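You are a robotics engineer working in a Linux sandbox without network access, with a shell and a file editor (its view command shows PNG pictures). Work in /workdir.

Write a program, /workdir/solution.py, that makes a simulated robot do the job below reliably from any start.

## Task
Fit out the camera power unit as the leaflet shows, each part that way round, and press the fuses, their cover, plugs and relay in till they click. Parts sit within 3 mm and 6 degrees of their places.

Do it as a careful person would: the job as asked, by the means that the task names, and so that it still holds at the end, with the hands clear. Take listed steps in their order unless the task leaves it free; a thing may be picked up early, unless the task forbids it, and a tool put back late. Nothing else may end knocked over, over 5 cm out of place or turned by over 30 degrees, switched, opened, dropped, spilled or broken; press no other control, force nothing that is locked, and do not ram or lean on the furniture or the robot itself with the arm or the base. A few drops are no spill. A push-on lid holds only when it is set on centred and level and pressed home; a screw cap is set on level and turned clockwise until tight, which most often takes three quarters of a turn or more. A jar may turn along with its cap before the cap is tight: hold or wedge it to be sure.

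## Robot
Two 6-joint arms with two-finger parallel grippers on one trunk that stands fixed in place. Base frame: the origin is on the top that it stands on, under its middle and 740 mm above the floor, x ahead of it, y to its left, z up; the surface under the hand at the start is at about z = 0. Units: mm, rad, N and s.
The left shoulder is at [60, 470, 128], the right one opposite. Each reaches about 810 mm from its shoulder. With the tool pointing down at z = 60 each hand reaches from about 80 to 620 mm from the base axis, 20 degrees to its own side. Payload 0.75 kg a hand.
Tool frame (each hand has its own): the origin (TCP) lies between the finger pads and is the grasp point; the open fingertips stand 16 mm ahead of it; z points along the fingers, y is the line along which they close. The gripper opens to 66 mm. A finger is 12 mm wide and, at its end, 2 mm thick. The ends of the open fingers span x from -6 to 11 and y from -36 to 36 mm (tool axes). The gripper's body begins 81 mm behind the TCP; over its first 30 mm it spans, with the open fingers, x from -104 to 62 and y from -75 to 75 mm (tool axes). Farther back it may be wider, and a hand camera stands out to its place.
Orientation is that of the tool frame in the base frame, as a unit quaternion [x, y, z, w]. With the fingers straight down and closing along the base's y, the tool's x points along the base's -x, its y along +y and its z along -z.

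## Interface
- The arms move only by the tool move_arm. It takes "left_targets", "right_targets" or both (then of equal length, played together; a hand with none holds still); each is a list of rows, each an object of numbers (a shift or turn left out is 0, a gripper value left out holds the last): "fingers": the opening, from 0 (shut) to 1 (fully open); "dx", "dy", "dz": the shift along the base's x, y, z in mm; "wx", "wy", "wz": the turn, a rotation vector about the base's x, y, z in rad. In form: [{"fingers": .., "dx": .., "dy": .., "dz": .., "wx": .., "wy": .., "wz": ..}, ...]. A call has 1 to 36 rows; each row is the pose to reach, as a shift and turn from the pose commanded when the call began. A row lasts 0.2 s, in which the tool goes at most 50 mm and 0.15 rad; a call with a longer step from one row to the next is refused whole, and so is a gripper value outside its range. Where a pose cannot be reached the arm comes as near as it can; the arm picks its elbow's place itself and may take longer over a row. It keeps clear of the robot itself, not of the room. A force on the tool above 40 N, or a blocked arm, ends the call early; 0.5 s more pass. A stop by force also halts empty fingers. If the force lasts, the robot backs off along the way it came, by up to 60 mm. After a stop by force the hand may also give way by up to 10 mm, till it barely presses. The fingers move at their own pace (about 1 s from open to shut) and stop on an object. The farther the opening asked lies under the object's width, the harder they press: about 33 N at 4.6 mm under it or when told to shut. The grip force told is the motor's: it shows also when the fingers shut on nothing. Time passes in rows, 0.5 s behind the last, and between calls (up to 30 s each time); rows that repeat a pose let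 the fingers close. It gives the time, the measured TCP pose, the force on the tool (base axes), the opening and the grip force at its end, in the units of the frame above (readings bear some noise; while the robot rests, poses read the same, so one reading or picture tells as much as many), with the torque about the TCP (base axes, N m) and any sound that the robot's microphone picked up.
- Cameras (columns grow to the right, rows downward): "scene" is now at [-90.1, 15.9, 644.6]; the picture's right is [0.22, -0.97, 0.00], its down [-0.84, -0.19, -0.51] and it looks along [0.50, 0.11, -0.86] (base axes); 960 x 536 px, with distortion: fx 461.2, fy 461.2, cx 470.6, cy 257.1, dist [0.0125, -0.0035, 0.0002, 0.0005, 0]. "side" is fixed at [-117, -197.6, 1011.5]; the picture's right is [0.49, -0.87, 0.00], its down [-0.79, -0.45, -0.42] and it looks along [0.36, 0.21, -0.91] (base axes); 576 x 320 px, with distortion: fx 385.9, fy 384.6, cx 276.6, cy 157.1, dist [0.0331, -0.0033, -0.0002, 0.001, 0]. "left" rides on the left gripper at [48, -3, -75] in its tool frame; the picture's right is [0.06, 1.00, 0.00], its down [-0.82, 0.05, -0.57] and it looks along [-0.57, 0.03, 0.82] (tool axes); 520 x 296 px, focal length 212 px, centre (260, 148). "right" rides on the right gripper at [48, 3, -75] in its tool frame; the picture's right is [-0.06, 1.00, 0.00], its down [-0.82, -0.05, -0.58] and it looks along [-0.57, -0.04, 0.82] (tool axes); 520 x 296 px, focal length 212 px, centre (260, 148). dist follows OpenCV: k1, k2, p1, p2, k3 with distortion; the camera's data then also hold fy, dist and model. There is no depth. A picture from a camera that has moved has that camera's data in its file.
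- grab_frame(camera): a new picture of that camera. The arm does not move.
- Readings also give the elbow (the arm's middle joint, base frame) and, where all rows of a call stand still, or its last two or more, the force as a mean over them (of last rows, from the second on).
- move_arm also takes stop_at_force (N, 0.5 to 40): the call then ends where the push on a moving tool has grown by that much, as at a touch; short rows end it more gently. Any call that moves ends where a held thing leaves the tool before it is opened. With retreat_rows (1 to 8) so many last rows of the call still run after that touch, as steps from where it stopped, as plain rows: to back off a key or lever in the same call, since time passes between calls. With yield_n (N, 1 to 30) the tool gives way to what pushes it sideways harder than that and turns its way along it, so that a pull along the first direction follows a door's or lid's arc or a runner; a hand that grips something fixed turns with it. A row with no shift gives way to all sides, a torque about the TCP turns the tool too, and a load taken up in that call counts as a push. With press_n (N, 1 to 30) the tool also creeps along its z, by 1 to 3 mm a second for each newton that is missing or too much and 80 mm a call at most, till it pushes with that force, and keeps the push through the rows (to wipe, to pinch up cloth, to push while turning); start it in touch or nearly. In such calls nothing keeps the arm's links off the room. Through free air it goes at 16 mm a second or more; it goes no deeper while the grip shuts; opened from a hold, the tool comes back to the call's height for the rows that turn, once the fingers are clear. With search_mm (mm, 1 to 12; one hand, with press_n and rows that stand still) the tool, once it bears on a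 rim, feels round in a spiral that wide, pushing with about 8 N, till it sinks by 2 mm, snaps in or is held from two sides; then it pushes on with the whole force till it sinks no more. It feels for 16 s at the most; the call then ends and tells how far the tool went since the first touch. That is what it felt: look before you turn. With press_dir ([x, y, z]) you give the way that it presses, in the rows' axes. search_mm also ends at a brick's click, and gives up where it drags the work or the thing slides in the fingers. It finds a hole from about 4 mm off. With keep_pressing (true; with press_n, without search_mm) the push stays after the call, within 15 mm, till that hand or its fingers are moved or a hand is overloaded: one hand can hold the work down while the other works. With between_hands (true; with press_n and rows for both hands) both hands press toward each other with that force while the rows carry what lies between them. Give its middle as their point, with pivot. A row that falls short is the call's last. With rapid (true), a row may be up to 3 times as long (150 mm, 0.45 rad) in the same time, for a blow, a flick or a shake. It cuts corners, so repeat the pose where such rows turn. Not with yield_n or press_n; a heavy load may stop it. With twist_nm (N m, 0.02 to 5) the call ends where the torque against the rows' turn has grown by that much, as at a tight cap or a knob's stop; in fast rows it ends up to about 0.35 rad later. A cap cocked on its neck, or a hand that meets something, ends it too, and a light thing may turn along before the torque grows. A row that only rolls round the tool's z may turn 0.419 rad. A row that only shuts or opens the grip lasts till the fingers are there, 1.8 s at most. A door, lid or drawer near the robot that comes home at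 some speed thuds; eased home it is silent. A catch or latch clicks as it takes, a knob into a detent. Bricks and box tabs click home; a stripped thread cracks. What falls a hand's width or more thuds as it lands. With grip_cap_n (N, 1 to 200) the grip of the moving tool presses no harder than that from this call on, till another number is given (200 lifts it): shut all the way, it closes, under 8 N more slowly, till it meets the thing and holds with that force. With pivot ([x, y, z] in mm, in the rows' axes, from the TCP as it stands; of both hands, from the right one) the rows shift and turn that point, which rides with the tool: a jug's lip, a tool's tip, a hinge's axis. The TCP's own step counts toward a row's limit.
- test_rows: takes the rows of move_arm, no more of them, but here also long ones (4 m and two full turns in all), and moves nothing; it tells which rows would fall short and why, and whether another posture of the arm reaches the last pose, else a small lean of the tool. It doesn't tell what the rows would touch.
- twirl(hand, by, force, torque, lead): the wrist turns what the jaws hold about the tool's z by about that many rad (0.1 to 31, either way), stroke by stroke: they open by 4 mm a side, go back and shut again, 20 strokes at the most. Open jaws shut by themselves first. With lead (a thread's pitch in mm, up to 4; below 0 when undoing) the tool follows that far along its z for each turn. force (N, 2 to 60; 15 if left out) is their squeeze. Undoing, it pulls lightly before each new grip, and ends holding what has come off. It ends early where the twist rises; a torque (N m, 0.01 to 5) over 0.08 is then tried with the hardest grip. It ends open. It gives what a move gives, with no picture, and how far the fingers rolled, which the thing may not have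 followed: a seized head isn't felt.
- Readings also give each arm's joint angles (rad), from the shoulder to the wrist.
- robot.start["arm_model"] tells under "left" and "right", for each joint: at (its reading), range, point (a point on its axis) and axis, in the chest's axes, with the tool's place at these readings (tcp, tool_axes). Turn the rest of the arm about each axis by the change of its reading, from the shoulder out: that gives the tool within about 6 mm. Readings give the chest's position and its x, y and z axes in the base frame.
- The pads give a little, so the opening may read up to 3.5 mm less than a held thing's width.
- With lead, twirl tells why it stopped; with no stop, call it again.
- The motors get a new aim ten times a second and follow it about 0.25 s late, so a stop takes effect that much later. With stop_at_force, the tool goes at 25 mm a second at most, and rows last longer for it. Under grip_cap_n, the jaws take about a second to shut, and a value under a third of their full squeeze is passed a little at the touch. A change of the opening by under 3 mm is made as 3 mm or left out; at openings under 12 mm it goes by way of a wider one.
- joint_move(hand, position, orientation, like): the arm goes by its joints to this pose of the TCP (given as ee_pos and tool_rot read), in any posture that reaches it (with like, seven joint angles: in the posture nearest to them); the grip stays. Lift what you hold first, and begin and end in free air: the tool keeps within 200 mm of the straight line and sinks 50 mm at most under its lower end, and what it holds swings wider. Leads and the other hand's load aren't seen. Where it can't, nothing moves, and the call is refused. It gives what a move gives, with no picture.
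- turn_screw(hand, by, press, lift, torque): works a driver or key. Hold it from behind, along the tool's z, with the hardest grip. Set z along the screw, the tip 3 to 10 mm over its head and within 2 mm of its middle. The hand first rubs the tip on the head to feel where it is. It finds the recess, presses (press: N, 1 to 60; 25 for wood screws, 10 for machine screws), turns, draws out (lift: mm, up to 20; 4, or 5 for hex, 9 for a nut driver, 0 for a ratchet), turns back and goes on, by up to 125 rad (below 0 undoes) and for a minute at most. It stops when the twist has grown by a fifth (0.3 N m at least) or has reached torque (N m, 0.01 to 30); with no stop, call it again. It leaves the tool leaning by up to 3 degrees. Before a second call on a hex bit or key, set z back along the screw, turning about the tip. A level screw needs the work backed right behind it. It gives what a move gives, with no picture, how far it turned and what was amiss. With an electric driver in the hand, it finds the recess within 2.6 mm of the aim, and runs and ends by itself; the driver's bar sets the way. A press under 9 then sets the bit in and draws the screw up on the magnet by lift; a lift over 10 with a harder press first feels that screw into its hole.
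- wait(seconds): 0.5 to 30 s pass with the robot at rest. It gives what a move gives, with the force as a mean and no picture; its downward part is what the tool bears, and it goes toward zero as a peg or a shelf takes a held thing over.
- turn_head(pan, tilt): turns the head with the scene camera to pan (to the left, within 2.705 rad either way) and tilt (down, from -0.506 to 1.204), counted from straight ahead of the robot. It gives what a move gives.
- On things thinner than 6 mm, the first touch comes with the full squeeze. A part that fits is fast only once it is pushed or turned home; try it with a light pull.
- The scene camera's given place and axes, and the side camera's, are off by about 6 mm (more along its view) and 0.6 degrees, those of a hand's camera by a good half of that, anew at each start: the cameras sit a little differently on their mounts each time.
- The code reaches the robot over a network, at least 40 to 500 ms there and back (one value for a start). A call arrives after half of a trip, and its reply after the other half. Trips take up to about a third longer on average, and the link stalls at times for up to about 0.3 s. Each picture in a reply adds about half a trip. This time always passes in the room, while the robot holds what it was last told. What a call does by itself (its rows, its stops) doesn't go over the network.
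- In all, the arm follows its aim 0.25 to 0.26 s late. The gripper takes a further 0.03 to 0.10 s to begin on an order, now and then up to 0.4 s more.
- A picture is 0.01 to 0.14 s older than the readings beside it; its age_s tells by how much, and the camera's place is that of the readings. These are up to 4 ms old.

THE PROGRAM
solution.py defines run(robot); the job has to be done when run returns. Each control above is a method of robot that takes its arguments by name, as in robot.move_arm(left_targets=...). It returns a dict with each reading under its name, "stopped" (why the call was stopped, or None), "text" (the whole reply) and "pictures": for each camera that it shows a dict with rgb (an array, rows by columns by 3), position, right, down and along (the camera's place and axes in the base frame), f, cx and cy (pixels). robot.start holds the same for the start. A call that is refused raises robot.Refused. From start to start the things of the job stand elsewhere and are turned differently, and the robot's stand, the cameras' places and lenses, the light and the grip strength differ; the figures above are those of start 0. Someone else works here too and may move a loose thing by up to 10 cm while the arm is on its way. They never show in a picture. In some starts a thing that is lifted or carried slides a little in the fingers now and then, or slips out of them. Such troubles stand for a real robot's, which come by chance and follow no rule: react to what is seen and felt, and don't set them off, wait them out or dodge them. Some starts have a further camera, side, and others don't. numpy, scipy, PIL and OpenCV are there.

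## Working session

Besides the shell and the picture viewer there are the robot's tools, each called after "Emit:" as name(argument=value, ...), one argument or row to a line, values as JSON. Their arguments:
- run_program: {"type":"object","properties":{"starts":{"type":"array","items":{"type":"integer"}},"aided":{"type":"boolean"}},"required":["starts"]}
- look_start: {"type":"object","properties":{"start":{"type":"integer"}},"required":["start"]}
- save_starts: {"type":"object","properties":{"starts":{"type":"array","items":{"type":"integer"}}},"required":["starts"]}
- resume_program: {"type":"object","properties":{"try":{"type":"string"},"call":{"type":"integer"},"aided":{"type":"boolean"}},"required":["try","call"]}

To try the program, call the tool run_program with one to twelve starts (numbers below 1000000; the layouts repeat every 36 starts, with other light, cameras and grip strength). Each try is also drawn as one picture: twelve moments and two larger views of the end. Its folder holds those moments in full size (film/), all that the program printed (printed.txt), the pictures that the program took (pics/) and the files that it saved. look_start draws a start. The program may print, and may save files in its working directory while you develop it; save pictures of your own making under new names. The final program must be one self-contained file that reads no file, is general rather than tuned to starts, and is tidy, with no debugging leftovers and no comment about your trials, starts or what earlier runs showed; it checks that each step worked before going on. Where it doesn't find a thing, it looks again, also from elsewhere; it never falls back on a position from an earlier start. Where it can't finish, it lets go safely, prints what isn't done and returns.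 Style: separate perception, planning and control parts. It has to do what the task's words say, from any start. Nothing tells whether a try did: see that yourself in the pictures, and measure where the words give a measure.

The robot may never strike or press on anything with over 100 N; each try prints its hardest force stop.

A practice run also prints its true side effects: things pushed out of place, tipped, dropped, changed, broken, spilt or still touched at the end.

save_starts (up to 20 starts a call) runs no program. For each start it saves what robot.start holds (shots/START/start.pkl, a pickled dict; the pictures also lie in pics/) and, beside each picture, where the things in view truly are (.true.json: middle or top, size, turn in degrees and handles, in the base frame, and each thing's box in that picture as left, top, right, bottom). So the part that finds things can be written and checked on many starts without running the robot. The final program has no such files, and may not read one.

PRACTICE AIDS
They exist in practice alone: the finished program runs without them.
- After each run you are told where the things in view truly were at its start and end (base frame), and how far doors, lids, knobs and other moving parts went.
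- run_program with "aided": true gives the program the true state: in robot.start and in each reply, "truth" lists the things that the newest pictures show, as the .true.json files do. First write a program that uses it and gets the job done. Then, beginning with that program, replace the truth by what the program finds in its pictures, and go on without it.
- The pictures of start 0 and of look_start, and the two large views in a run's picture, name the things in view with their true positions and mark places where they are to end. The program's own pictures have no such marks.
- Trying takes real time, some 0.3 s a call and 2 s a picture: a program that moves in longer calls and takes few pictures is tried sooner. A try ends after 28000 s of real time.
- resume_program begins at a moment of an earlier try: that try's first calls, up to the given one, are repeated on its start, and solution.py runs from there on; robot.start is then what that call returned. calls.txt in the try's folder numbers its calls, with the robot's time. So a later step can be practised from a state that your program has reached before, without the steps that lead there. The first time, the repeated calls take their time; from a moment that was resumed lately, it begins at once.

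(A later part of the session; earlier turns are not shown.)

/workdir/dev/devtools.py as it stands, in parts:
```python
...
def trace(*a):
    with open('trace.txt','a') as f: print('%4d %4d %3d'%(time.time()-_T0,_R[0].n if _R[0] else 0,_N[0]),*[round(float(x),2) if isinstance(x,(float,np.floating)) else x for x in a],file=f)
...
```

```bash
                fit = fit_edges([picture.without(others) for picture in pictures], thing.shape, thing.pose, belief(3, 0.01),
                                (7, 5, 3, 2, 2))
                trace("    neighbour", fit.share, fit.count, step_between(thing.pose, fit.pose) * D)  #dev
                if fit.share > 0.6 and thing is self.chassis:
                    self.place_chassis(fit.pose)
                elif fit.share > 0.6:
                    thing.pose, thing.doubt = fit.pose, 0.0
E
cat > src/70_job.py <<'E'


# ======================================================================================
# The job
# ======================================================================================

ATTEMPTS = 8


class Job:
    """Takes the leaflet's steps in their order, and checks each before the next."""

    def __init__(self, robot):
        self.scene = Scene()
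        self.cell = Cell(robot, self.scene)
        self.left, self.hold = self.cell.arms["left"], None

    def run(self):
        for _ in range(3):
            for part in self.scene.parts:
                if not part.done and not self.attempt(self.fit, part):
                    return
            self.attempt(self.check_all)
            if all(part.done for part in self.scene.parts):
                return

    def attempt(self, step, *arguments):
        for _ in range(ATTEMPTS):
            try:
                step(*arguments)
                return True
            except (Trouble, self.cell.robot.Refused) as trouble:
                trace("TROUBLE", trouble)  #dev
                self.get_clear()
        return False

    def finish(self):
        self.get_clear()
        for side in self.cell.arms:
            self.attempt(self.cell.park, side)
        missing = [part.kind.name for part in self.scene.parts if not part.done]
        print("Not done: " + ", ".join(missing) if missing else "All parts are fitted.")

    def get_clear(self):
        """After trouble: puts back what is held, and takes the hands out of touch."""
        try:
            if self.hold is not None:
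                self.hold.arm.set_gap(0)
                if self.hold.arm.gap > 2:
                    self.hold.arm.rise(max(5.0, 45 - self.hold.pose[2, 3]))
                    self.put(self.hold.origin)
        except (Trouble, self.cell.robot.Refused):
            pass
        if self.hold is not None:
            self.hold.part.last_seen = apply(self.hold.pose, self.hold.part.shape.centre)
            self.let_go()
        for arm in self.cell.arms.values():
            if arm.pose[2, 3] < 70:
                arm.rise(70 - arm.pose[2, 3])

    def fit(self, part):
        checkpoint("fit " + part.kind.name, self)  #dev
        if not part.seated:
            self.find(part)
            for _ in range(4):
                move = self.choose(part)
                self.pick(part, move)
                if move.place is None:
                    self.insert()
                    break
                self.put(move.place)
            else:
                raise Trouble("it can't be brought into a hold that fits")
        self.secure(part)

    # Finding

    def find(self, part):
        """Gets a rough pose of the part: from the head, else by going over the table with the hands."""
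        self.cell.survey()
        if self.scene.chassis.pose is None:
            raise Trouble("the chassis is not in sight")
        self.cell.calibrate("left")
        for place in self.hiding_places(part) if part.pose is None else ():
            side = "left" if place[1] > -80 else "right"
            self.cell.calibrate(side)
            try:
                overview = Overview(self.cell.view(side, place, 230))
            except Trouble:
                continue
            keep("search " + part.kind.name, overview.picture)  #dev
            allowed = self.scene.open_cells(overview, [self.scene.chassis])
            part.pose = find_parts(overview, [part], allowed, self.scene.missed, 0.5).get(part)
            if part.pose is not None:
                break
        if part.pose is None:
            raise Trouble("it is nowhere to be seen")

    def hiding_places(self, part):
        places = [] if part.last_seen is None else [part.last_seen]
        places += [thing.centre for thing in self.scene.stand()] + [self.scene.chassis.centre]
        rows = [(x, y, 0) for row, y in enumerate(range(540, -400, -170)) for x in (110, 280, 450)[::(-1) ** row]]
        return [np.r_[place[:2], 10.0] for place in places + rows]

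    def choose(self, part):
        """Measures the part with the hand that is to take it, and plans that move."""
        planners, chassis = self.cell.planners, self.scene.chassis
        side = "left" if any(picks(planners["left"], "left", part, part.pose, False)) else None
        side = side or ("left" if part.centre[1] > -40 else "right")
        self.locate(side, part)
        move = next_move(planners, ["left", "right"], part, chassis.pose)
        if move is not None and move.side != side:
            self.locate(move.side, part)
            move = next_move(planners, [move.side], part, chassis.pose)
        if move is None:
            raise Trouble("there is no way to take it")
        return move

    def locate(self, side, part):
        """Measures a part's pose from two sides, and from a third where its two ends are hard to tell apart."""
        self.cell.calibrate(side)
        kind, centre, pictures = part.kind, part.centre, []
        part.last_seen = centre
        while len(pictures) < 3:
            pictures.append(self.cell.view(side, centre, 145 if kind.small else 205, pictures, [part]))
            if len(pictures) > 1:
                score, lead, fit = recognise(pictures, kind, centre, 16)
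                tint = np.mean([colour_match(picture, kind, fit.pose) for picture in pictures])
                trace("located", kind.name, side, "score", score, "lead", lead, "tint", tint, fit.share, fit.count, apply(fit.pose, part.shape.centre), fit.pose[2, :3], "was", centre)  #dev
                if score > 0.5 and lead > 0.04:
                    break
        for picture in pictures: keep("look " + kind.name, picture, [(kind.name, fit.pose)])  #dev
        if score < 0.4 or fit.share < 0.55 or tint < 0.03:
            self.scene.missed.append((kind, centre))
            raise Trouble("it is not where it seemed to be")
        part.pose, part.doubt = fit.pose, 0.0
        self.scene.sight_neighbours(pictures, part)

    # Taking and laying down

    def pick(self, part, move):
        arm, grip, shape = self.cell.arms[move.side], move.grip, part.kind.fine
        trace("pick", part.kind.name, move.side, "cost", move.cost, "gap", move.gap, "depth", grip.depth, "width", grip.width, (part.pose @ grip.pose)[:3, 2], "staged" if move.place is not None else "")  #dev
        self.cell.travel(move.side, shift(z=grip.depth + 14) @ part.pose @ grip.pose, move.gap)
        picture = arm.look()
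        fit = fit_edges([picture], shape, part.pose, belief([2, 2, 0.7], [0.01, 0.01, 0.02]), (5, 4, 3, 2, 2))
        trace("  above", fit.share, fit.count, step_between(part.pose, fit.pose) * D, "like", likeness(picture, part.shape, fit.pose), "ev", evidence(picture, shape, fit.pose))  #dev
        keep("above " + part.kind.name, picture, [(part.kind.name, fit.pose)])  #dev
        if fit.share < 0.5:
            raise Trouble("it is no longer there")
        part.pose, goal = fit.pose, fit.pose @ grip.pose
        for height in (grip.depth + 3, 2.5, -0.7):
            if not arm.move(shift(z=height) @ goal, 6, free=height > 0):
                raise Trouble("the hand met something on its way down")
        off = step_between(goal, arm.pose)
        trace("  down", off * D, arm.force)  #dev
        if off[2] > min(3.0, 0.6 * grip.depth):
            raise Trouble("the fingers do not get down beside it")
        off = step_between(np.eye(4), inverse(goal) @ arm.pose)
        grasp = grip.pose @ shift(off[0], 0, off[2]) @ turn(1, off[4])
        self.hold = hold = Hold(arm, part, grip, part.pose, grasp, grasp)
        arm.set_gap(0)
        trace("  shut", arm.gap, step_between(goal, arm.pose) * D)  #dev
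        if not hold.firm():
            self.let_go()
            raise Trouble("the fingers did not shut on it as they should")
        arm.move(shift(z=22) @ goal, 6)
        self.regard(1.0)
        hold.grasp = hold.tool

    def regard(self, doubt):
        """Looks at the held part and notes how it sits in the fingers; gives the picture."""
        hold = self.hold
        if not hold.firm():
            raise Trouble("it has slipped out")
        picture = hold.arm.look(hold.grip.width + 2.5)
        fit = fit_held(picture, hold.arm.pose, hold.part.kind.fine, hold.grasp, doubt)
        hold.tool, hold.part.pose = inverse(fit.pose) @ hold.arm.pose, fit.pose
        trace("  held", hold.arm.gap, fit.share, fit.count, step_between(inverse(hold.grasp), inverse(hold.tool)) * D, "ev", evidence(picture, hold.part.kind.fine, fit.pose))  #dev
        keep("held " + hold.part.kind.name, picture, [(hold.part.kind.name, fit.pose)], tool=hold.arm.pose, gap=hold.arm.gap, grasp=hold.grasp, doubt=doubt, chassis=self.scene.chassis.pose)  #dev
        return picture

    def put(self, place):
        hold = self.hold
        self.cell.travel(hold.arm.side, shift(z=12) @ place @ hold.tool, None, hold)
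        self.regard(0.7)
        for height in (3, -0.7):
            hold.arm.move(shift(z=height) @ place @ hold.tool, 5, free=height > 0)
        hold.part.pose = place
        self.let_go()

    def let_go(self):
        hold, self.hold = self.hold, None
        hold.arm.set_gap(min(FULL_GAP, max(hold.arm.gap, hold.grip.width) + 9))
        hold.arm.rise(hold.grip.depth + 18, 6)

    # Fitting

    def insert(self):
        """Sets the held part into its seat, and lets it go once it is caught there."""
        hold, arm, chassis = self.hold, self.left, self.scene.chassis
        part, kind = hold.part, hold.part.kind
        way = best_seat(self.cell.planners["left"], part, chassis.pose, hold.tool, hold.grip.width)[0]
        if way is None:
            raise Trouble("held like this, it does not go into its seat")
        part.seat = seats_of(part, np.eye(4))[way]

        def goal(height):
            return shift(z=height) @ chassis.pose @ part.seat @ hold.tool

        def aim_anew():
            if not self.scene.sight_chassis(self.regard(0.5)):
                raise Trouble("the chassis is not where it was")
            trace("  off seat", step_between(goal(0), arm.pose) * D, arm.force, truth_note(self, part))  #dev

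        def above():
            return step_between(goal(0), arm.pose)[2]

        self.cell.travel("left", goal(kind.rim + 12), None, hold)
        for _ in range(3):
            aim_anew()
            arm.move(goal(kind.rim + 4), 4)
            aim_anew()
            arm.sounds.clear()
            arm.move(goal(kind.rim + 1.5), 4)
            for height in np.arange(kind.rim - 2.5, kind.entry - 4, -2.5):
                if not arm.move(goal(height), 3, free=False) or above() > height + 3.5:
                    break
            trace("  lowered", height, step_between(goal(0), arm.pose) * D, arm.force)  #dev
            if above() > kind.entry + 1.0 and "snap" not in arm.sounds:
                arm.feel_in(10 if kind.clicks else 6)
            aim_anew()
            if above() < kind.entry + 2.5 or "snap" in arm.sounds:
                arm.push(arm.pose, 3)
                part.seated = True
                return self.let_go()
            arm.rise(kind.rim + 10 - above(), 4)
        raise Trouble("it does not find its way into its seat")

    def inspect(self, part, picture):
        """Measures a part in the chassis; gives its step from its seat."""
        if not self.scene.sight_chassis(picture):
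            raise Trouble("the chassis is not where it was")
        seat, shape = self.scene.chassis.pose @ part.seat, part.kind.fine
        picture = picture.without([other for other in self.scene.seated() if hides(other, part, picture)])
        fits = [fit_closely(picture, shape, shift(z=height) @ seat, [1, 1, 3], 0.03) for height in (0, 3, 6)]
        scores = [evidence(picture, shape, fit.pose) for fit in fits]
        fit = fits[int(np.argmax(scores))]
        part.pose = fit.pose
        trace("  inspect", part.kind.name, fit.share, fit.count, step_between(seat, fit.pose) * D, "ev", np.array(scores), truth_note(self, part))  #dev
        keep("inspect " + part.kind.name, picture, [(part.kind.name, fit.pose), ("chassis", self.scene.chassis.pose)])  #dev
        return step_between(seat, fit.pose) if max(scores) > 0.2 else None

    def secure(self, part):
        """Checks that a part that was let go sits in its seat, and presses it till it clicks."""
        seat = self.scene.chassis.pose @ part.seat
        tool, gap = pressing_tool(self.cell.planners["left"], part, seat, self.left.q)
        self.cell.travel("left", shift(z=24) @ seat @ tool, FULL_GAP)
        off = self.inspect(part, self.left.look())
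        if off is None or off[2] > (part.kind.entry + 4 if part.kind.clicks else 2.5):
            part.seated, part.last_seen = False, part.centre
            raise Trouble("it is not in its seat")
        if part.kind.clicks and not (self.clicked() and off[2] < 1.5):
            self.press(part, tool, gap, max(0.0, off[2]))
            off = self.inspect(part, self.left.look())
            if off is None or off[2] > (1.5 if self.clicked() else 0.6):
                raise Trouble("it does not click in")
        part.done = True
        self.left.sounds.clear()

    def clicked(self):
        sounds = [sound for sound in self.left.sounds if sound in ("snap", "pop")]
        return sounds[-1:] == ["snap"]

    def press(self, part, tool, gap, above):
        arm, goal = self.left, self.scene.chassis.pose @ part.seat @ tool
        arm.move(shift(z=above + 12) @ goal, 6)
        arm.set_gap(gap)
        for height in (above + 6, above + 2, above):
            arm.move(shift(z=height) @ goal, 4, free=height > above)
        arm.sounds.clear()
        for force in range(4, 29, 4):
            going = arm.push(goal, force)
            trace("  push", force, step_between(goal, arm.pose) * D, arm.force)  #dev
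            if not going or self.clicked() or arm.force[2] > 32:
                break
        arm.rise(24 - step_between(goal, arm.pose)[2], 6)
        arm.set_gap(FULL_GAP)

    def check_all(self):
        pass


def hides(other, part, picture):
    """Whether one part stands between the camera and another."""
    eye = picture.pose[:3, 3]
    rays = (apply(part.pose, part.shape.corners) - eye) @ other.pose[:3, :3]
    return other is not part and other.kind.name != "fuse cover" and (other.shape.cast(apply(inverse(other.pose), eye), rays)[0] < 1).any()


def run(robot):
    robot = Counted(robot)  #dev
    job = Job(robot)
    job = resumed(job)  #dev
    try:
        job.run()
    finally:
        job.finish()
E
cat > dev/devtools.py <<'E'


import pickle,time,os,builtins
np.set_printoptions(precision=1,suppress=True,linewidth=220)
_T0=time.time(); _N=[0]; _R=[None]; D=np.array([1,1,1,57,57,57]); STATE=None
def trace(*a):
    with open('trace.txt','a') as f: print('%4d %4d %3d'%(time.time()-_T0,_R[0].n if _R[0] else 0,_N[0]),*[round(float(x),2) if isinstance(x,(float,np.floating)) else x for x in a],file=f)
def keep(name,picture=None,items=(),**more):
    _N[0]+=1; os.makedirs('keep',exist_ok=True); d=dict(more,truth=_R[0].truth)
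    if picture is not None: d.update(colours=picture.colours.astype('f2'),focal=picture.focal,centre=picture.centre,pose=picture.pose,hidden=np.packbits(picture.hidden),items=list(items))
    pickle.dump(d,open('keep/%03d_%s.pkl'%(_N[0],name.replace(' ','_')),'wb')); return _N[0]
def trace_text(reply):
    odd=[l for l in reply.get('text','').splitlines() if not l.startswith(('clock','left_','right_','chest','head pan','stops so far','hardest press','left joints allow','right joints allow','taken'))]
    if odd: trace('TEXT',' | '.join(odd).replace('; the commanded pose is now the measured one','')[:300])
class Counted:
    def __init__(s,robot): s._r=robot; s.n=0; s.start=robot.start; s.Refused=robot.Refused; s.truth=None; _R[0]=s
    def __getattr__(s,name):
        f=getattr(s._r,name)
        def g(*a,**k):
            s.n+=1; r=f(*a,**k)
            if name=='grab_frame': s.truth=r.get('truth')
            return r
        return g
NAMES={'supply':'supply module','battery':'backup battery','plug':'output plug','relay':'blue relay'}
def truth_note(job,part):
    T=_R[0].truth
    if not T: return ''
    ch=[t for t in T if t['name']=='power unit chassis']; ts=[t for t in T if t['name']==NAMES.get(part.kind.name,part.kind.name)]
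    if not ts or not ch: return ''
    C=shift(*ch[0]['centre'][:2])@turn(2,ch[0]['yaw']*DEG+np.pi/2); want=apply(C@part.seat,part.shape.centre)
    t=min(ts,key=lambda t:np.linalg.norm(np.array(t['centre'])-want)); return 'TRUE %s y%d t%d'%((np.array(t['centre'])-want).round(1),t['yaw'],t.get('tilt',0))
def _pack(t): return ({id(STAND):'stand',id(LEAFLET):'leaflet'}.get(id(t.shape)) or [(l,h,(60,60,60)) for l,h in zip(t.shape.low,t.shape.high)],t.pose,t.doubt)
def _unpack(b,T,u): return Thing(STAND if b=='stand' else LEAFLET if b=='leaflet' else Shape(b,50),T,u)
def checkpoint(name,job):
    c,s=job.cell,job.scene; n=_R[0].n; os.makedirs('keep',exist_ok=True)
    d=dict(n=n,N=_N[0],arms={h:dict(errors=a.kinematics.errors,mount=a.kinematics.mount,fs=a.friction.state.copy(),fd=a.friction.doubt.copy(),aim=a.aim,sure=a.sure,sounds=list(a.sounds)) for h,a in c.arms.items()},
           cal=set(c.calibrated),parked=set(c.parked),chassis=s.chassis.pose,step=s.camera_step,tones=None if s.first_tones is None else s.first_tones.astype('f2'),
           parts=[(p.pose,p.doubt,p.seat,p.seated,p.done,p.last_seen) for p in s.parts],scenery=[_pack(t) for t in s.scenery],clutter=[_pack(t) for t in s.clutter])
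    pickle.dump(d,open('keep/state_%d.pkl'%n,'wb')); trace('CHECKPOINT',n,name)
def restore(job,path):
    d=pickle.load(open(path,'rb')); c,s=job.cell,job.scene; s.chassis.pose=d['chassis']; c.calibrated,c.parked=d['cal'],d['parked']; s.camera_step=d['step']
    s.first_tones=None if d['tones'] is None else d['tones'].astype('f4')
    for h,x in d['arms'].items():
        a=c.arms[h]; a.kinematics.errors,a.kinematics.mount,a.friction.state,a.friction.doubt,a.aim,a.sure,a.sounds=x['errors'],x['mount'],x['fs'],x['fd'],x['aim'],x['sure'],x['sounds']
    for p,x in zip(s.parts,d['parts']): p.pose,p.doubt,p.seat,p.seated,p.done,p.last_seen=x
    s.scenery=[_unpack(*x) for x in d['scenery']]; s.clutter=[_unpack(*x) for x in d['clutter']]
    return d
def resumed(job):
    if STATE: d=restore(job,STATE); _R[0].n=d['n']; _N[0]=d['N']
    return job
E
python3 - <<'E'
s=open('/workdir/src/44_parts.py').read()
a=s.index('def recognise('); b=s.index('def fit_closely(')
s=s[:a]+'''def recognise(pictures, kind, point, reach):
    """Finds a part near a point in pictures from several sides.

    Gives its likeness, its lead over the best pose that would be fitted another way round, and the fit.
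    """
    shape, guesses = kind.shape, resting_poses(kind, 15 if kind.small else 8)
    guesses = [shift(point[0], point[1], max(0.0, point[2] - apply(guesses[0], shape.centre)[2])) @ guess for guess in guesses]
    matches = list(zip(*(match_looks(picture, shape, guesses, reach) for picture in pictures)))
    starts = []
    for match in sorted(matches, key=lambda match: -sum(score for score, _ in match)):
        centres = [apply(pose, shape.centre) for _, pose in match]
        pose = shift(*(crossing(pictures, centres) - centres[0])) @ match[0][1]
        if all(np.linalg.norm(step_between(other, pose)[3:]) > 0.5 for other in starts):
            starts.append(pose)
        if len(starts) == 4:
            break

    def judge(start):
        fit = fit_edges(pictures, shape, start, belief(5, [0.12, 0.12, 0.2] if kind.small else [0.01, 0.01, 0.1]), (5, 4, 3, 2, 2))
        return np.mean([likeness(picture, shape, fit.pose) for picture in pictures]), fit

    options = [judge(start) for start in starts]
    best, body = max(options, key=lambda option: option[0])[1].pose, shift(*(shape.low[0] + shape.high[0]) / 2)
    options.append(judge(best @ body @ turn(int(abs(best[2, :3]).argmax()), np.pi) @ inverse(body)))
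    score, fit = max(options, key=lambda option: option[0])
    alike = [fit.pose @ turn(2, 2 * np.pi * way / kind.ways_round) for way in range(kind.ways_round)]
    rivals = [other for other, rival in options if min(np.linalg.norm(step_between(pose, rival.pose)[3:]) for pose in alike) > 0.5]
    return score, score - max(rivals, default=0.0), fit


'''+s[b:]
open('/workdir/src/44_parts.py','w').write(s)
E
python3 build.py dev && df -h /workdir | tail -1 && du -sh runs
```

```text
2087 lines
/dev/vda        252G  3.6G   78G   5% /
1.3G	runs
```

Emit:
run_program(
  starts=[0,4,5],
  aided=true,
)

```text
start 0: the program ran to its end; ended at 1114 s after 426 calls; force stops 0; side effects: none; picture: runs/019_start0/film.png
truly, at the start (base frame, mm): supply module middle [58.0, 185.0, 17.0], turned -68.0 degrees; backup battery middle [425.0, 315.0, 26.0], turned 66.0 degrees; purple fuse middle [262.0, -303.0, 3.0], turned 141.0 degrees; pink fuse middle [158.0, -50.0, 3.0], turned -170.0 degrees; orange fuse middle [231.0, -50.0, 3.0], turned -62.0 degrees; red fuse middle [393.0, -111.0, 3.0], turned -25.0 degrees; output plug middle [449.0, 132.0, 6.0], turned 156.0 degrees; output plug middle [346.0, -159.0, 6.0], turned -103.0 degrees; output plug middle [451.0, 37.0, 6.0], turned -66.0 degrees; output plug middle [437.0, -194.0, 6.0], turned -71.0 degrees; blue relay middle [167.0, 27.0, 14.0], turned 30.0 degrees; fuse cover middle [216.0, 313.0, 14.0], turned -138.0 degrees; fuse stand middle [278.0, -145.0, 8.0], turned -90.0 degrees; power unit chassis middle [313.0, 100.0, 11.0], turned -90.0 degrees; leaflet middle [594.0, 185.0, 133.0], turned -85.0 degrees; sensor board middle [296.0, -376.0, 23.0], turned -90.0 degrees
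truly, at the end (base frame, mm): supply module middle [372.0, 159.0, 23.0], turned -89.0 degrees; backup battery middle [373.0, 40.0, 32.0], turned -89.0 degrees; purple fuse middle [300.0, 189.0, 22.0], turned -88.0 degrees; pink fuse middle [300.0, 155.0, 22.0], turned 93.0 degrees; orange fuse middle [289.0, 133.0, 25.0], turned -172.0 degrees; red fuse middle [393.0, -111.0, 3.0], turned -25.0 degrees; output plug middle [449.0, 132.0, 6.0], turned 156.0 degrees; output plug middle [346.0, -159.0, 6.0], turned -103.0 degrees; output plug middle [451.0, 37.0, 6.0], turned -66.0 degrees; output plug middle [437.0, -194.0, 6.0], turned -71.0 degrees; blue relay middle [171.0, 11.0, 14.0], turned 11.0 degrees; fuse cover middle [216.0, 313.0, 14.0], turned -138.0 degrees; power board middle [296.0, -464.0, 21.0], turned -90.0 degrees; diode ring middle [380.0, -464.0, 19.0], turned -90.0 degrees; sensor board middle [296.0, -376.0, 23.0], turned -90.0 degrees; ribbed parts board middle [338.0, -420.0, 8.0], turned -90.0 degrees
Not done: orange fuse, red fuse, fuse cover, plug, plug, plug, plug, relay

start 4: the program ran to its end; ended at 441 s after 171 calls; force stops 0; side effects: none; picture: runs/019_start4/film.png
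truly, at the start (base frame, mm): supply module middle [267.0, 350.0, 17.0], turned 27.0 degrees; backup battery middle [55.0, 124.0, 26.0], turned 117.0 degrees; purple fuse middle [339.0, -102.0, 3.0], turned -79.0 degrees; pink fuse middle [427.0, 155.0, 3.0], turned -83.0 degrees; orange fuse middle [397.0, 76.0, 3.0], turned 127.0 degrees; red fuse middle [134.0, -180.0, 3.0], turned 135.0 degrees; output plug middle [443.0, 36.0, 6.0], turned -140.0 degrees; output plug middle [352.0, -204.0, 6.0], turned 83.0 degrees; output plug middle [88.0, 34.0, 6.0], turned -93.0 degrees; output plug middle [143.0, -244.0, 6.0], turned 93.0 degrees; blue relay middle [459.0, -114.0, 14.0], turned -27.0 degrees; fuse cover middle [408.0, 355.0, 14.0], turned -133.0 degrees; fuse stand middle [228.0, -95.0, 8.0], turned -90.0 degrees; power unit chassis middle [263.0, 150.0, 11.0], turned -90.0 degrees; leaflet middle [577.0, 146.0, 133.0], turned -90.0 degrees; sealing ring middle [330.0, -326.0, 18.0], turned -90.0 degrees
truly, at the end (base frame, mm): supply module middle [318.0, 211.0, 23.0], turned -90.0 degrees; backup battery middle [318.0, 91.0, 32.0], turned -90.0 degrees; purple fuse middle [339.0, -102.0, 3.0], turned -79.0 degrees; pink fuse middle [427.0, 155.0, 3.0], turned -83.0 degrees; orange fuse middle [397.0, 76.0, 3.0], turned 127.0 degrees; red fuse middle [134.0, -180.0, 3.0], turned 135.0 degrees; output plug middle [443.0, 36.0, 6.0], turned -140.0 degrees; output plug middle [352.0, -204.0, 6.0], turned 83.0 degrees; output plug middle [88.0, 34.0, 6.0], turned -93.0 degrees; output plug middle [143.0, -244.0, 6.0], turned 93.0 degrees; blue relay middle [459.0, -114.0, 14.0], turned -27.0 degrees; fuse cover middle [408.0, 355.0, 14.0], turned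 -133.0 degrees; diode ring middle [330.0, -414.0, 19.0], turned -90.0 degrees; power board middle [246.0, -414.0, 21.0], turned -90.0 degrees; ribbed parts board middle [288.0, -370.0, 8.0], turned -90.0 degrees; sealing ring middle [330.0, -326.0, 18.0], turned -90.0 degrees
Not done: battery, purple fuse, pink fuse, orange fuse, red fuse, fuse cover, plug, plug, plug, plug, relay

start 5: the program ran to its end; ended at 298 s after 115 calls; force stops 0; side effects: none; picture: runs/019_start5/film.png
truly, at the start (base frame, mm): supply module middle [69.0, 294.0, 17.0], turned 138.0 degrees; backup battery middle [303.0, 410.0, 26.0], turned -122.0 degrees; purple fuse middle [298.0, 21.0, 9.0], turned -48.0 degrees; pink fuse middle [286.0, -111.0, 9.0], turned -175.0 degrees; orange fuse middle [101.0, 15.0, 3.0], turned 167.0 degrees; red fuse middle [450.0, -33.0, 3.0], turned -8.0 degrees; output plug middle [453.0, 380.0, 6.0], turned 34.0 degrees; output plug middle [159.0, 253.0, 6.0], turned 24.0 degrees; output plug middle [60.0, -78.0, 6.0], turned 65.0 degrees; output plug middle [425.0, 10.0, 6.0], turned 171.0 degrees; blue relay middle [470.0, 87.0, 14.0], turned 113.0 degrees; fuse cover middle [386.0, 535.0, 14.0], turned -89.0 degrees; diode ring middle [380.0, -364.0, 19.0], turned -90.0 degrees; power board middle [296.0, -364.0, 21.0], turned -90.0 degrees; ribbed parts board middle [338.0, -320.0, 8.0], turned -90.0 degrees; tail cap middle [403.0, -655.0, 39.0], turned -78.0 degrees
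truly, at the end (base frame, mm): supply module middle [369.0, 260.0, 23.0], turned -90.0 degrees; backup battery middle [368.0, 141.0, 32.0], turned -90.0 degrees; purple fuse middle [298.0, 21.0, 9.0], turned -48.0 degrees; pink fuse middle [286.0, -111.0, 9.0], turned -175.0 degrees; orange fuse middle [101.0, 15.0, 3.0], turned 167.0 degrees; red fuse middle [450.0, -33.0, 3.0], turned -8.0 degrees; output plug middle [453.0, 380.0, 6.0], turned 34.0 degrees; output plug middle [159.0, 253.0, 6.0], turned 24.0 degrees; output plug middle [60.0, -78.0, 6.0], turned 65.0 degrees; output plug middle [425.0, 10.0, 6.0], turned 171.0 degrees; blue relay middle [470.0, 87.0, 14.0], turned 113.0 degrees; fuse cover middle [386.0, 535.0, 14.0], turned -89.0 degrees; power board middle [296.0, -364.0, 21.0], turned -90.0 degrees; diode ring middle [380.0, -364.0, 19.0], turned -90.0 degrees; ribbed parts board middle [338.0, -320.0, 8.0], turned -90.0 degrees; sensor board middle [296.0, -276.0, 23.0], turned -90.0 degrees
Not done: battery, purple fuse, pink fuse, orange fuse, red fuse, fuse cover, plug, plug, plug, plug, relay
```

```bash
cd /workdir && cat > dev/tr.sh <<'E'
#!/bin/bash
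# tr.sh dir [from-line] [lines] [width]
tail -n +${2:-1} $1/trace.txt | head -n ${3:-1000} | sed 's/np.float64//g; s/  */ /g; s/\[ /[/g; s/ \]/]/g; s/-0\.\([] ]\)/0\1/g; s/\([0-9]\)\.\([] ]\)/\1\2/g' | cut -c1-${4:-190}
E
dev/tr.sh runs/019_start0 1 150
```

```text
 0 0 0 CHECKPOINT 0 fit supply
 18 6 1 spotted fuse 92 (217 314) batt 89 (420 315) supp 60 (62 187) plug 95 (431 -181) plug 92 (446 42) plug 92 (445 136) purp 91 (259 -287) red 90 (389 -100) rela 88 (168 33) plug 83 (342 
 55 27 1 calibration 42 [0.5 1.2 0.6 0.6 0.5 0.8 0.9 1.2 1.1 1.2]
 55 27 1 calibrated left [1.9 -9.5 0 0 0 0]
 55 27 2 chassis from the head 0.96 382 [0 0 0 0 0 0]
 65 27 2 spotted fuse 92 (217 311) batt 89 (427 310) supp 59 (60 183) plug 95 (436 -197) plug 92 (450 129) plug 91 (450 33) purp 91 (261 -304) red 89 (394 -113) rela 87 (167 23) plug 83 (346
 76 31 2 located supply left score 0.5 lead 0.21 tint 0.64 0.85 162 [59.1 183.1 17.6] [0 0 1] was [60.3 184 16.8]
 82 33 2 located supply left score 0.48 lead 0.22 tint 0.72 0.78 232 [59.1 183 17.4] [0 0 1] was [60.3 184 16.8]
 82 33 5 pick supply left cost 0.0 gap 65.4 depth 18.0 width 51.4 [0 0 -1] 
 86 35 5 above 0.97 484 [0.3 -0.1 -0.5 -0.1 0 0] like 0.44 ev 0.74
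 89 38 6 down [-0.2 -0.2 -0.6 -0.1 0 -0.2] [-0.4 -1.2 5.6]
 90 39 6 shut 51.7 [0 -0.1 -0.8 -0.1 0 0]
 93 41 6 held 51.7 0.96 466 [0 0.1 -0.9 -0.1 -0.1 -0.1] ev 0.69
 98 43 7 held 51.7 0.86 417 [0 0 0 -0.1 0 0] ev 0.63
 98 43 8 chassis 0.71 122 [0.1 0.4 0.1 0.1 0 0]
 98 43 8 off seat [-0.3 -0.4 22.9 -0.3 -0.4 0.2] [1.1 -2.5 4.6] TRUE [-0.1 -0.1 23.2] y-90 t0
 100 45 8 held 51.7 0.85 411 [0.1 0 -0.1 0 0 0] ev 0.63
 100 45 9 chassis 0.68 106 [-0.1 -0.3 -0.5 0 -0.2 0]
 100 45 9 off seat [0.5 1.1 13 0.4 0.5 -0.1] [-5.1 4.7 0.8] TRUE [-0.1 1.9 13.2] y-90 t1
 107 51 9 lowered -2.5 [0 -0.4 0.7 -0.2 -0.1 -0.1] [2.1 -1.7 7.6]
 107 52 9 held 51.7 0.84 409 [0.1 0 -0.1 0 -0.1 0] ev 0.63
 107 52 10 chassis 0.64 94 [0 0.4 0.3 0.1 0.1 -0.1]
 107 52 10 off seat [0.1 -0.6 0.2 -0.2 -0.2 0] [2.1 -1.7 7.6] TRUE [-0.1 -0.1 0.2] y-90 t0
 114 57 10 chassis 0.75 58 [0 -0.3 0.4 -0.4 0.2 -0.1]
 115 57 10 inspect supply 0.97 491 [0 -0.2 -0.1 0 1 0] ev [0.8 0.8 0.8] TRUE [-0.1 -0.1 0.2] y-90 t0
 115 57 11 CHECKPOINT 57 fit battery
 120 60 12 chassis from the head 0.96 330 [-0.2 -0.2 0 0 0 0.1]
 124 60 12 spotted fuse 92 (219 312) batt 89 (427 310) plug 95 (436 -197) plug 92 (450 129) purp 91 (261 -304) plug 91 (450 33) red 90 (394 -113) rela 87 (167 23) plug 84 (346 -161) oran 78 
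 133 64 12 located battery left score 0.62 lead 0.21 tint 0.92 0.74 113 [427 311.8 26.4] [0 0 1] was [427.3 310.8 26.1]
 133 64 14 pick battery left cost 0.0 gap 57.1 depth 22.0 width 43.1 [0 0 -1] 
 138 67 14 above 0.65 32 [-0.2 0 -0.4 -0.3 0.2 -0.1] like 0.74 ev 0.66
 140 70 15 down [1 -0.1 -0.8 0.3 -0.1 -0.1] [2.3 0.3 5.5]
 142 71 15 shut 42.8 [0.7 -0.5 -1.1 0 0.2 -0.1]
 143 73 15 held 42.8 0.69 27 [-1.6 0 0.1 -0.1 0.2 -0.2] ev 0.68
 153 76 16 held 42.8 0.69 27 [-0.2 0 0.1 0 -0.1 0] ev 0.72
 153 76 17 chassis 0.78 46 [0 0.4 0.3 0.1 -0.1 0.3]
 153 76 17 off seat [-0.5 -1.3 23.1 0 -0.1 -0.6] [1.9 -2.8 1.6] TRUE [-0.1 0 24.9] y-90 t0
 155 78 17 held 42.8 0.64 25 [-0.2 0 0.1 -0.1 -0.2 0.1] ev 0.69
 155 78 18 chassis 0.89 47 [-0.2 0.1 0.4 0.2 0.3 0]
 155 78 18 off seat [0.3 1.8 12.9 -0.1 -0.3 0.3] [2 -3.4 0.9] TRUE [0.9 3 13.9] y-89 t0
 161 84 18 lowered -2.5 [-0.3 -0.9 -0.3 -0.4 -0.2 -0.1] [-3 3.8 -1.6]
 162 85 18 held 42.8 0.62 24 [-0.1 0.1 -0.1 0 0.4 0.1] ev 0.67
 162 85 19 chassis 0.93 43 [0.4 0 -0.1 0.2 -0.1 -0.2]
 162 85 19 off seat [0.1 -1.2 0 0.2 0 0] [-3 3.8 -1.6] TRUE [-0.1 0 0.9] y-90 t0
 169 90 19 chassis 0.9 169 [0.1 -0.3 -1 -0.4 -0.3 -0.1]
 169 90 19 inspect battery 0.67 47 [-0.6 0.4 -1.1 0.4 0.8 0] ev [0.6 0.5 0.5] TRUE [-0.1 1 -0.1] y-90 t0
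 169 90 20 CHECKPOINT 90 fit purple fuse
 176 94 21 chassis from the head 0.95 264 [0 -0.1 0 0 0 0]
 178 94 21 spotted fuse 92 (217 311) plug 95 (436 -197) plug 92 (450 129) purp 91 (261 -304) red 90 (394 -113) plug 89 (452 33) rela 87 (167 23) plug 83 (346 -161) oran 79 (231 -51) pink 50 
 206 114 21 calibration 42 [1.1 0.8 0.7 0.4 1 1.3 0.9 0.6 1.2 1]
 206 114 21 calibrated right [1.5 1.1 0 0 0 0]
 214 118 21 located purple fuse right score 0.7 lead 0.1 tint 0.79 0.94 51 [260.5 -305.7 2.8] [-1 0 0] was [261 -304.8 2.5]
 214 118 23 pick purple fuse right cost 0.4 gap 33.0 depth 4.7 width 19.0 [0 0 -1] staged
 217 120 23 above 0.93 26 [-0.5 0.2 -0.6 0.1 0 -0.2] like 0.7 ev 0.69
 219 123 24 down [-0.6 -0.6 0.1 -0.2 0.3 -0.1] [-5.5 -4.5 9.5]
 220 124 24 shut 17.9 [0.2 0.2 -0.3 0.1 0.1 -0.1]
 222 126 24 held 17.9 0.82 31 [-0.1 0.2 0.1 0 0 0.1] ev 0.55
 234 129 25 held 17.9 0.67 26 [0.8 -0.2 1.2 0 0.4 -0.2] ev 0.51
 249 139 26 located purple fuse left score 0.66 lead 0.07 tint 0.95 0.96 44 [179.9 80 2.9] [-1 0 0] was [180 80 2.6]
 249 139 28 neighbour 0.85 284 [3.4 -1.2 -0.4 0.2 0.2 0.5]
 249 139 28 pick purple fuse left cost 0.39 gap 33.0 depth 4.7 width 19.0 [0.8 0 -0.6] 
 256 142 28 above 0.97 38 [1.8 0.2 -0.7 0 0.3 -0.5] like 0.77 ev 0.74
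 258 145 29 down [0.7 -0.6 0.8 -0.5 -0.2 0.1] [1.9 5.8 5.7]
 259 146 29 shut 17.9 [0.8 -0.1 0.7 -0.1 -0.1 0]
 261 148 29 held 17.9 0.97 34 [-0.3 0 0.4 0.1 0.4 -0.1] ev 0.67
 272 151 30 held 17.9 0.86 32 [0.2 0 -0.1 0 0.5 -0.1] ev 0.58
 272 151 31 chassis 0.85 93 [0.4 -0.3 1 -0.2 -0.2 0.1]
 272 151 31 off seat [-0.3 -0.1 20.7 0.9 0.1 0.4] [0.8 -2.8 5.2] TRUE [-0.4 -0.7 23.8] y-89 t2
 274 153 31 held 17.9 0.81 30 [0.3 0 -0.1 0 0.6 0] ev 0.51
 274 153 32 chassis 0.82 89 [-0.1 0.2 -0.3 -0.1 0 0]
 274 153 32 off seat [-0.5 1.1 13.5 0.5 0.2 -0.2] [2.7 -7.6 0.5] TRUE [-0.4 0.3 16.8] y-90 t2
 279 158 32 lowered 0.0 [-0.6 -0.1 4.1 -0.3 0 -0.3] [-12 16.4 5]
 293 159 32 TEXT the left tool went since the first touch: [0.9, 0.3, -1.2]
 294 160 32 held 17.9 0.81 30 [0.1 0 -0.2 0.1 0.2 0] ev 0.46
 294 160 33 chassis 0.81 92 [0.1 -0.2 0.6 -0.1 0 0]
 294 160 33 off seat [0.8 0.6 2.5 -1 -0.3 3.9] [7.1 -17.3 13.5] TRUE [0.6 -0.7 4.9] y-86 t1
 301 166 33 chassis 0.87 292 [-0.3 0.3 -1 0.3 0.1 0]
 301 166 33 inspect purple fuse 0.95 39 [-0.2 -0.1 4.9 0.6 0.4 2] ev [0.7 0.7 0.7] TRUE [0.6 0.3 4.9] y-86 t1
 305 172 34 push 4 [1 -1 4.9 -0.3 -0.2 -0.1] [-1.7 0.1 15.6]
 306 173 34 push 8 [0.8 -0.1 2.5 -0.2 -0.2 -0.1] [3.6 -3.5 17.2]
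 307 174 34 push 12 [0.7 -0.1 2.5 -0.2 -0.2 -0.2] [3.3 -3.4 22.4]
 308 175 34 push 16 [0.7 -0.1 2.4 -0.3 -0.2 -0.3] [-0.8 1.2 23.2]
 310 176 34 push 20 [0.7 -0.1 2.3 -0.3 -0.4 -0.4] [5.4 -4.8 35.7]
 312 179 34 chassis 0.85 282 [0.3 0 0 0.1 0 0]
 312 179 34 inspect purple fuse 0.93 40 [-0.3 0 2.3 -0.1 0.8 1.9] ev [0.6 0.6 0.6] TRUE [0.6 0.3 1.9] y-86 t0
 312 179 35 TROUBLE it does not click in
 312 179 35 CHECKPOINT 179 fit purple fuse
 314 181 35 chassis 0.85 281 [0.1 0.1 0.2 0 0 0]
 314 181 35 inspect purple fuse 0.93 40 [-0.1 -0.7 0.9 -0.6 0.7 2.5] ev [0.6 0.6 0.6] TRUE [0.6 0.3 1.9] y-86 t0
 318 187 36 push 4 [-0.1 -0.6 2.2 -0.2 0 -0.3] [-3.3 1.7 11.9]
 319 188 36 push 8 [-0.1 -0.6 2.2 -0.1 -0.1 -0.3] [2.2 -3.5 18]
 320 189 36 push 12 [-0.2 -0.5 2.1 -0.3 -0.1 -0.3] [2.3 -4.1 20.7]
 321 190 36 push 16 [-0.4 -0.5 2 -0.3 -0.1 -0.3] [2.6 -3.2 24.9]
 322 191 36 TEXT heard: snap
 322 191 36 push 20 [-0.3 -0.3 -0.4 -0.2 0 0] [8.4 -10.6 27.5]
 325 194 36 chassis 0.86 284 [-0.2 0 -0.2 0 0 0]
 325 194 36 inspect purple fuse 0.85 35 [-0.4 0 0 -1.3 0.6 1.2] ev [0.5 0.6 0.4] TRUE [0.6 0.3 -0.1] y-87 t1
 325 194 37 CHECKPOINT 194 fit pink fuse
 330 197 38 chassis from the head 0.96 247 [0.1 -0.1 0 0 0 0.1]
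 332 197 38 spotted fuse 92 (217 311) plug 95 (436 -197) plug 92 (450 129) red 90 (394 -113) rela 88 (171 8) plug 83 (346 -161) plug 82 (452 33) oran 81 (231 -51) pink 50 (164 -50)
 339 201 38 located pink fuse left score 0.68 lead 0.09 tint 0.58 0.96 64 [158.1 -52.9 3.1] [-1 0 0] was [164.3 -50.8 2.5]
 339 201 40 pick pink fuse left cost 1.5 gap 33.0 depth 4.7 width 19.0 [-0.7 -0.1 -0.7] 
 341 203 40 above 0.72 29 [0.2 0.2 0.3 0.1 0.2 -0.1] like 0.5 ev 0.61
 343 206 41 down [-0.8 -0.3 0.3 -0.1 0.1 0.1] [2 -2.4 5]
 344 207 41 shut 17.9 [-0.8 0 0.1 -0.1 0.3 0.1]
 346 209 41 held 17.9 0.95 36 [-0.8 0.1 0.8 0.2 -0.5 -0.5] ev 0.73
 356 212 42 held 17.9 0.72 26 [0 0 0.1 0.1 0.4 -0.3] ev 0.53
 356 212 43 chassis 0.91 163 [0.1 0.5 0.4 0.1 0 0]
 356 212 43 off seat [1.8 1.6 19.6 0 0.3 0.6] [2.2 -0.2 5.9] TRUE [2 2.3 19.8] y92 t1
 358 214 43 held 17.9 0.76 29 [0 0 0 0.1 0.2 -0.3] ev 0.52
 358 214 44 chassis 0.9 155 [0 -0.2 -0.4 0 0 0]
 358 214 44 off seat [-0.9 -0.3 14.2 0.2 0.3 -0.2] [2.4 0.3 5.4] TRUE [-1 0.3 14.8] y91 t1
 364 219 44 lowered 0.0 [-0.3 -2.3 3.8 -0.9 -0.5 -0.5] [-6.3 5.6 14.5]
 379 220 44 TEXT the left tool went since the first touch: [-1.6, 1.6, -1.1]
 380 221 44 held 17.9 0.65 26 [0.3 0 0 -0.1 -0.6 0.1] ev 0.47
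 380 221 45 chassis 0.85 147 [-0.2 0.1 -0.1 -0.1 0.3 0]
 380 221 45 off seat [-1.6 -1.7 3.3 -1.4 -1.7 3.6] [-13.1 3.6 21.8] TRUE [0 -0.7 4.9] y94 t4
 387 227 45 chassis 0.86 160 [0.2 -0.8 0.5 -0.1 -0.4 -0.1]
 387 227 45 inspect pink fuse 1.0 41 [0.1 0.1 4.9 2.5 -0.2 2.4] ev [0.7 0.7 0.7] TRUE [0 -0.7 4.9] y94 t3
 391 233 46 push 4 [-1.1 -2.2 4.4 -0.3 0 -0.2] [0.7 -0.9 15.6]
 392 234 46 push 8 [-0.6 -0.1 1.8 0.1 0.4 -0.3] [-2.5 3.5 14.9]
 393 235 46 push 12 [-0.2 0 1.5 -0.1 0.2 -0.6] [4 -4.9 24.7]
 394 236 46 TEXT heard: snap
 394 236 46 push 16 [-1 0.4 -0.7 -0.1 0.2 -0.2] [-1.2 1 21.3]
 396 239 46 chassis 0.82 155 [0 0.1 0.1 0 -0.1 0]
 396 239 46 inspect pink fuse 0.93 38 [-0.4 1 -0.7 2.4 0.5 1.8] ev [0.7 0.7 0.7] TRUE [0 -0.7 -1.1] y93 t0
 396 239 47 CHECKPOINT 239 fit orange fuse
 402 242 48 chassis from the head 0.95 237 [-0.2 0.1 0 0 0 0]
 404 242 48 spotted fuse 92 (219 312) plug 95 (436 -197) plug 92 (450 129) red 90 (394 -113) rela 88 (172 8) plug 83 (452 33) plug 83 (346 -161) oran 81 (231 -51)
 411 246 48 located orange fuse left score 0.72 lead 0.09 tint 0.72 0.86 54 [231 -52.1 2.9] [-1 0 0] was [231.9 -51.8 2.5]
 411 246 50 neighbour 0.59 94 [-0.9 -1.3 -0.2 -0.1 0 0]
 411 246 50 neighbour 0.89 144 [-0.2 0.2 -0.3 0 0.1 0]
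 421 251 50 located orange fuse right score 0.77 lead 0.13 tint 0.83 0.98 49 [230.7 -52.5 3] [-1 0 0] was [231 -52.1 2.9]
 421 251 52 neighbour 0.52 57 [-1.1 -0.9 -0.1 0 0.8 0.1]
 422 251 52 neighbour 0.89 262 [-0.2 -0.4 -0.2 -0.1 0 0]
 423 251 52 pick orange fuse right cost 1.42 gap 33.0 depth 4.7 width 19.0 [-0.1 0.2 -1] staged
 425 253 52 above 1.0 32 [0.3 0.5 -0.6 -0.1 0 0.3] like 0.67 ev 0.78
 426 256 53 down [-0.7 1.1 0.2 0.3 -0.4 0.2] [1.8 2.9 7.8]
 427 257 53 shut 17.9 [-2.7 0.7 -0.1 0.2 0 0.2]
 429 259 53 held 17.9 0.89 34 [-0.1 0 0.5 0 -0.5 -0.3] ev 0.65
 433 261 54 held 17.9 0.97 38 [-0.1 0.1 0 -0.1 0.5 0] ev 0.75
 445 270 55 located orange fuse left score 0.66 lead 0.08 tint 0.83 0.93 51 [180 80.3 2.7] [-1 0 0] was [180 80 2.6]
 445 270 57 neighbour 0.85 298 [0.4 0.5 -0.4 0.2 0.2 0]
 445 270 57 pick orange fuse left cost 0.79 gap 33.0 depth 4.7 width 19.0 [0.7 -0.4 -0.6] 
 452 273 57 above 0.95 37 [1.4 -0.6 -0.6 0.2 0.3 0.1] like 0.77 ev 0.75
 453 276 58 down [0.7 -1.4 0.7 0 -0.1 -0.1] [-0.9 0.2 8.2]
 454 277 58 shut 17.7 [0.9 -1 0.7 -0.1 -0.4 0]
 456 279 58 held 17.7 0.91 31 [-0.3 0.1 0 0.1 -0.5 -0.2] ev 0.6
 465 282 59 held 17.7 0.74 26 [0.3 -0.1 0.2 0 1.1 0] ev 0.44
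 465 282 60 chassis 0.91 135 [0 0 0.5 -0.1 0 0]
```

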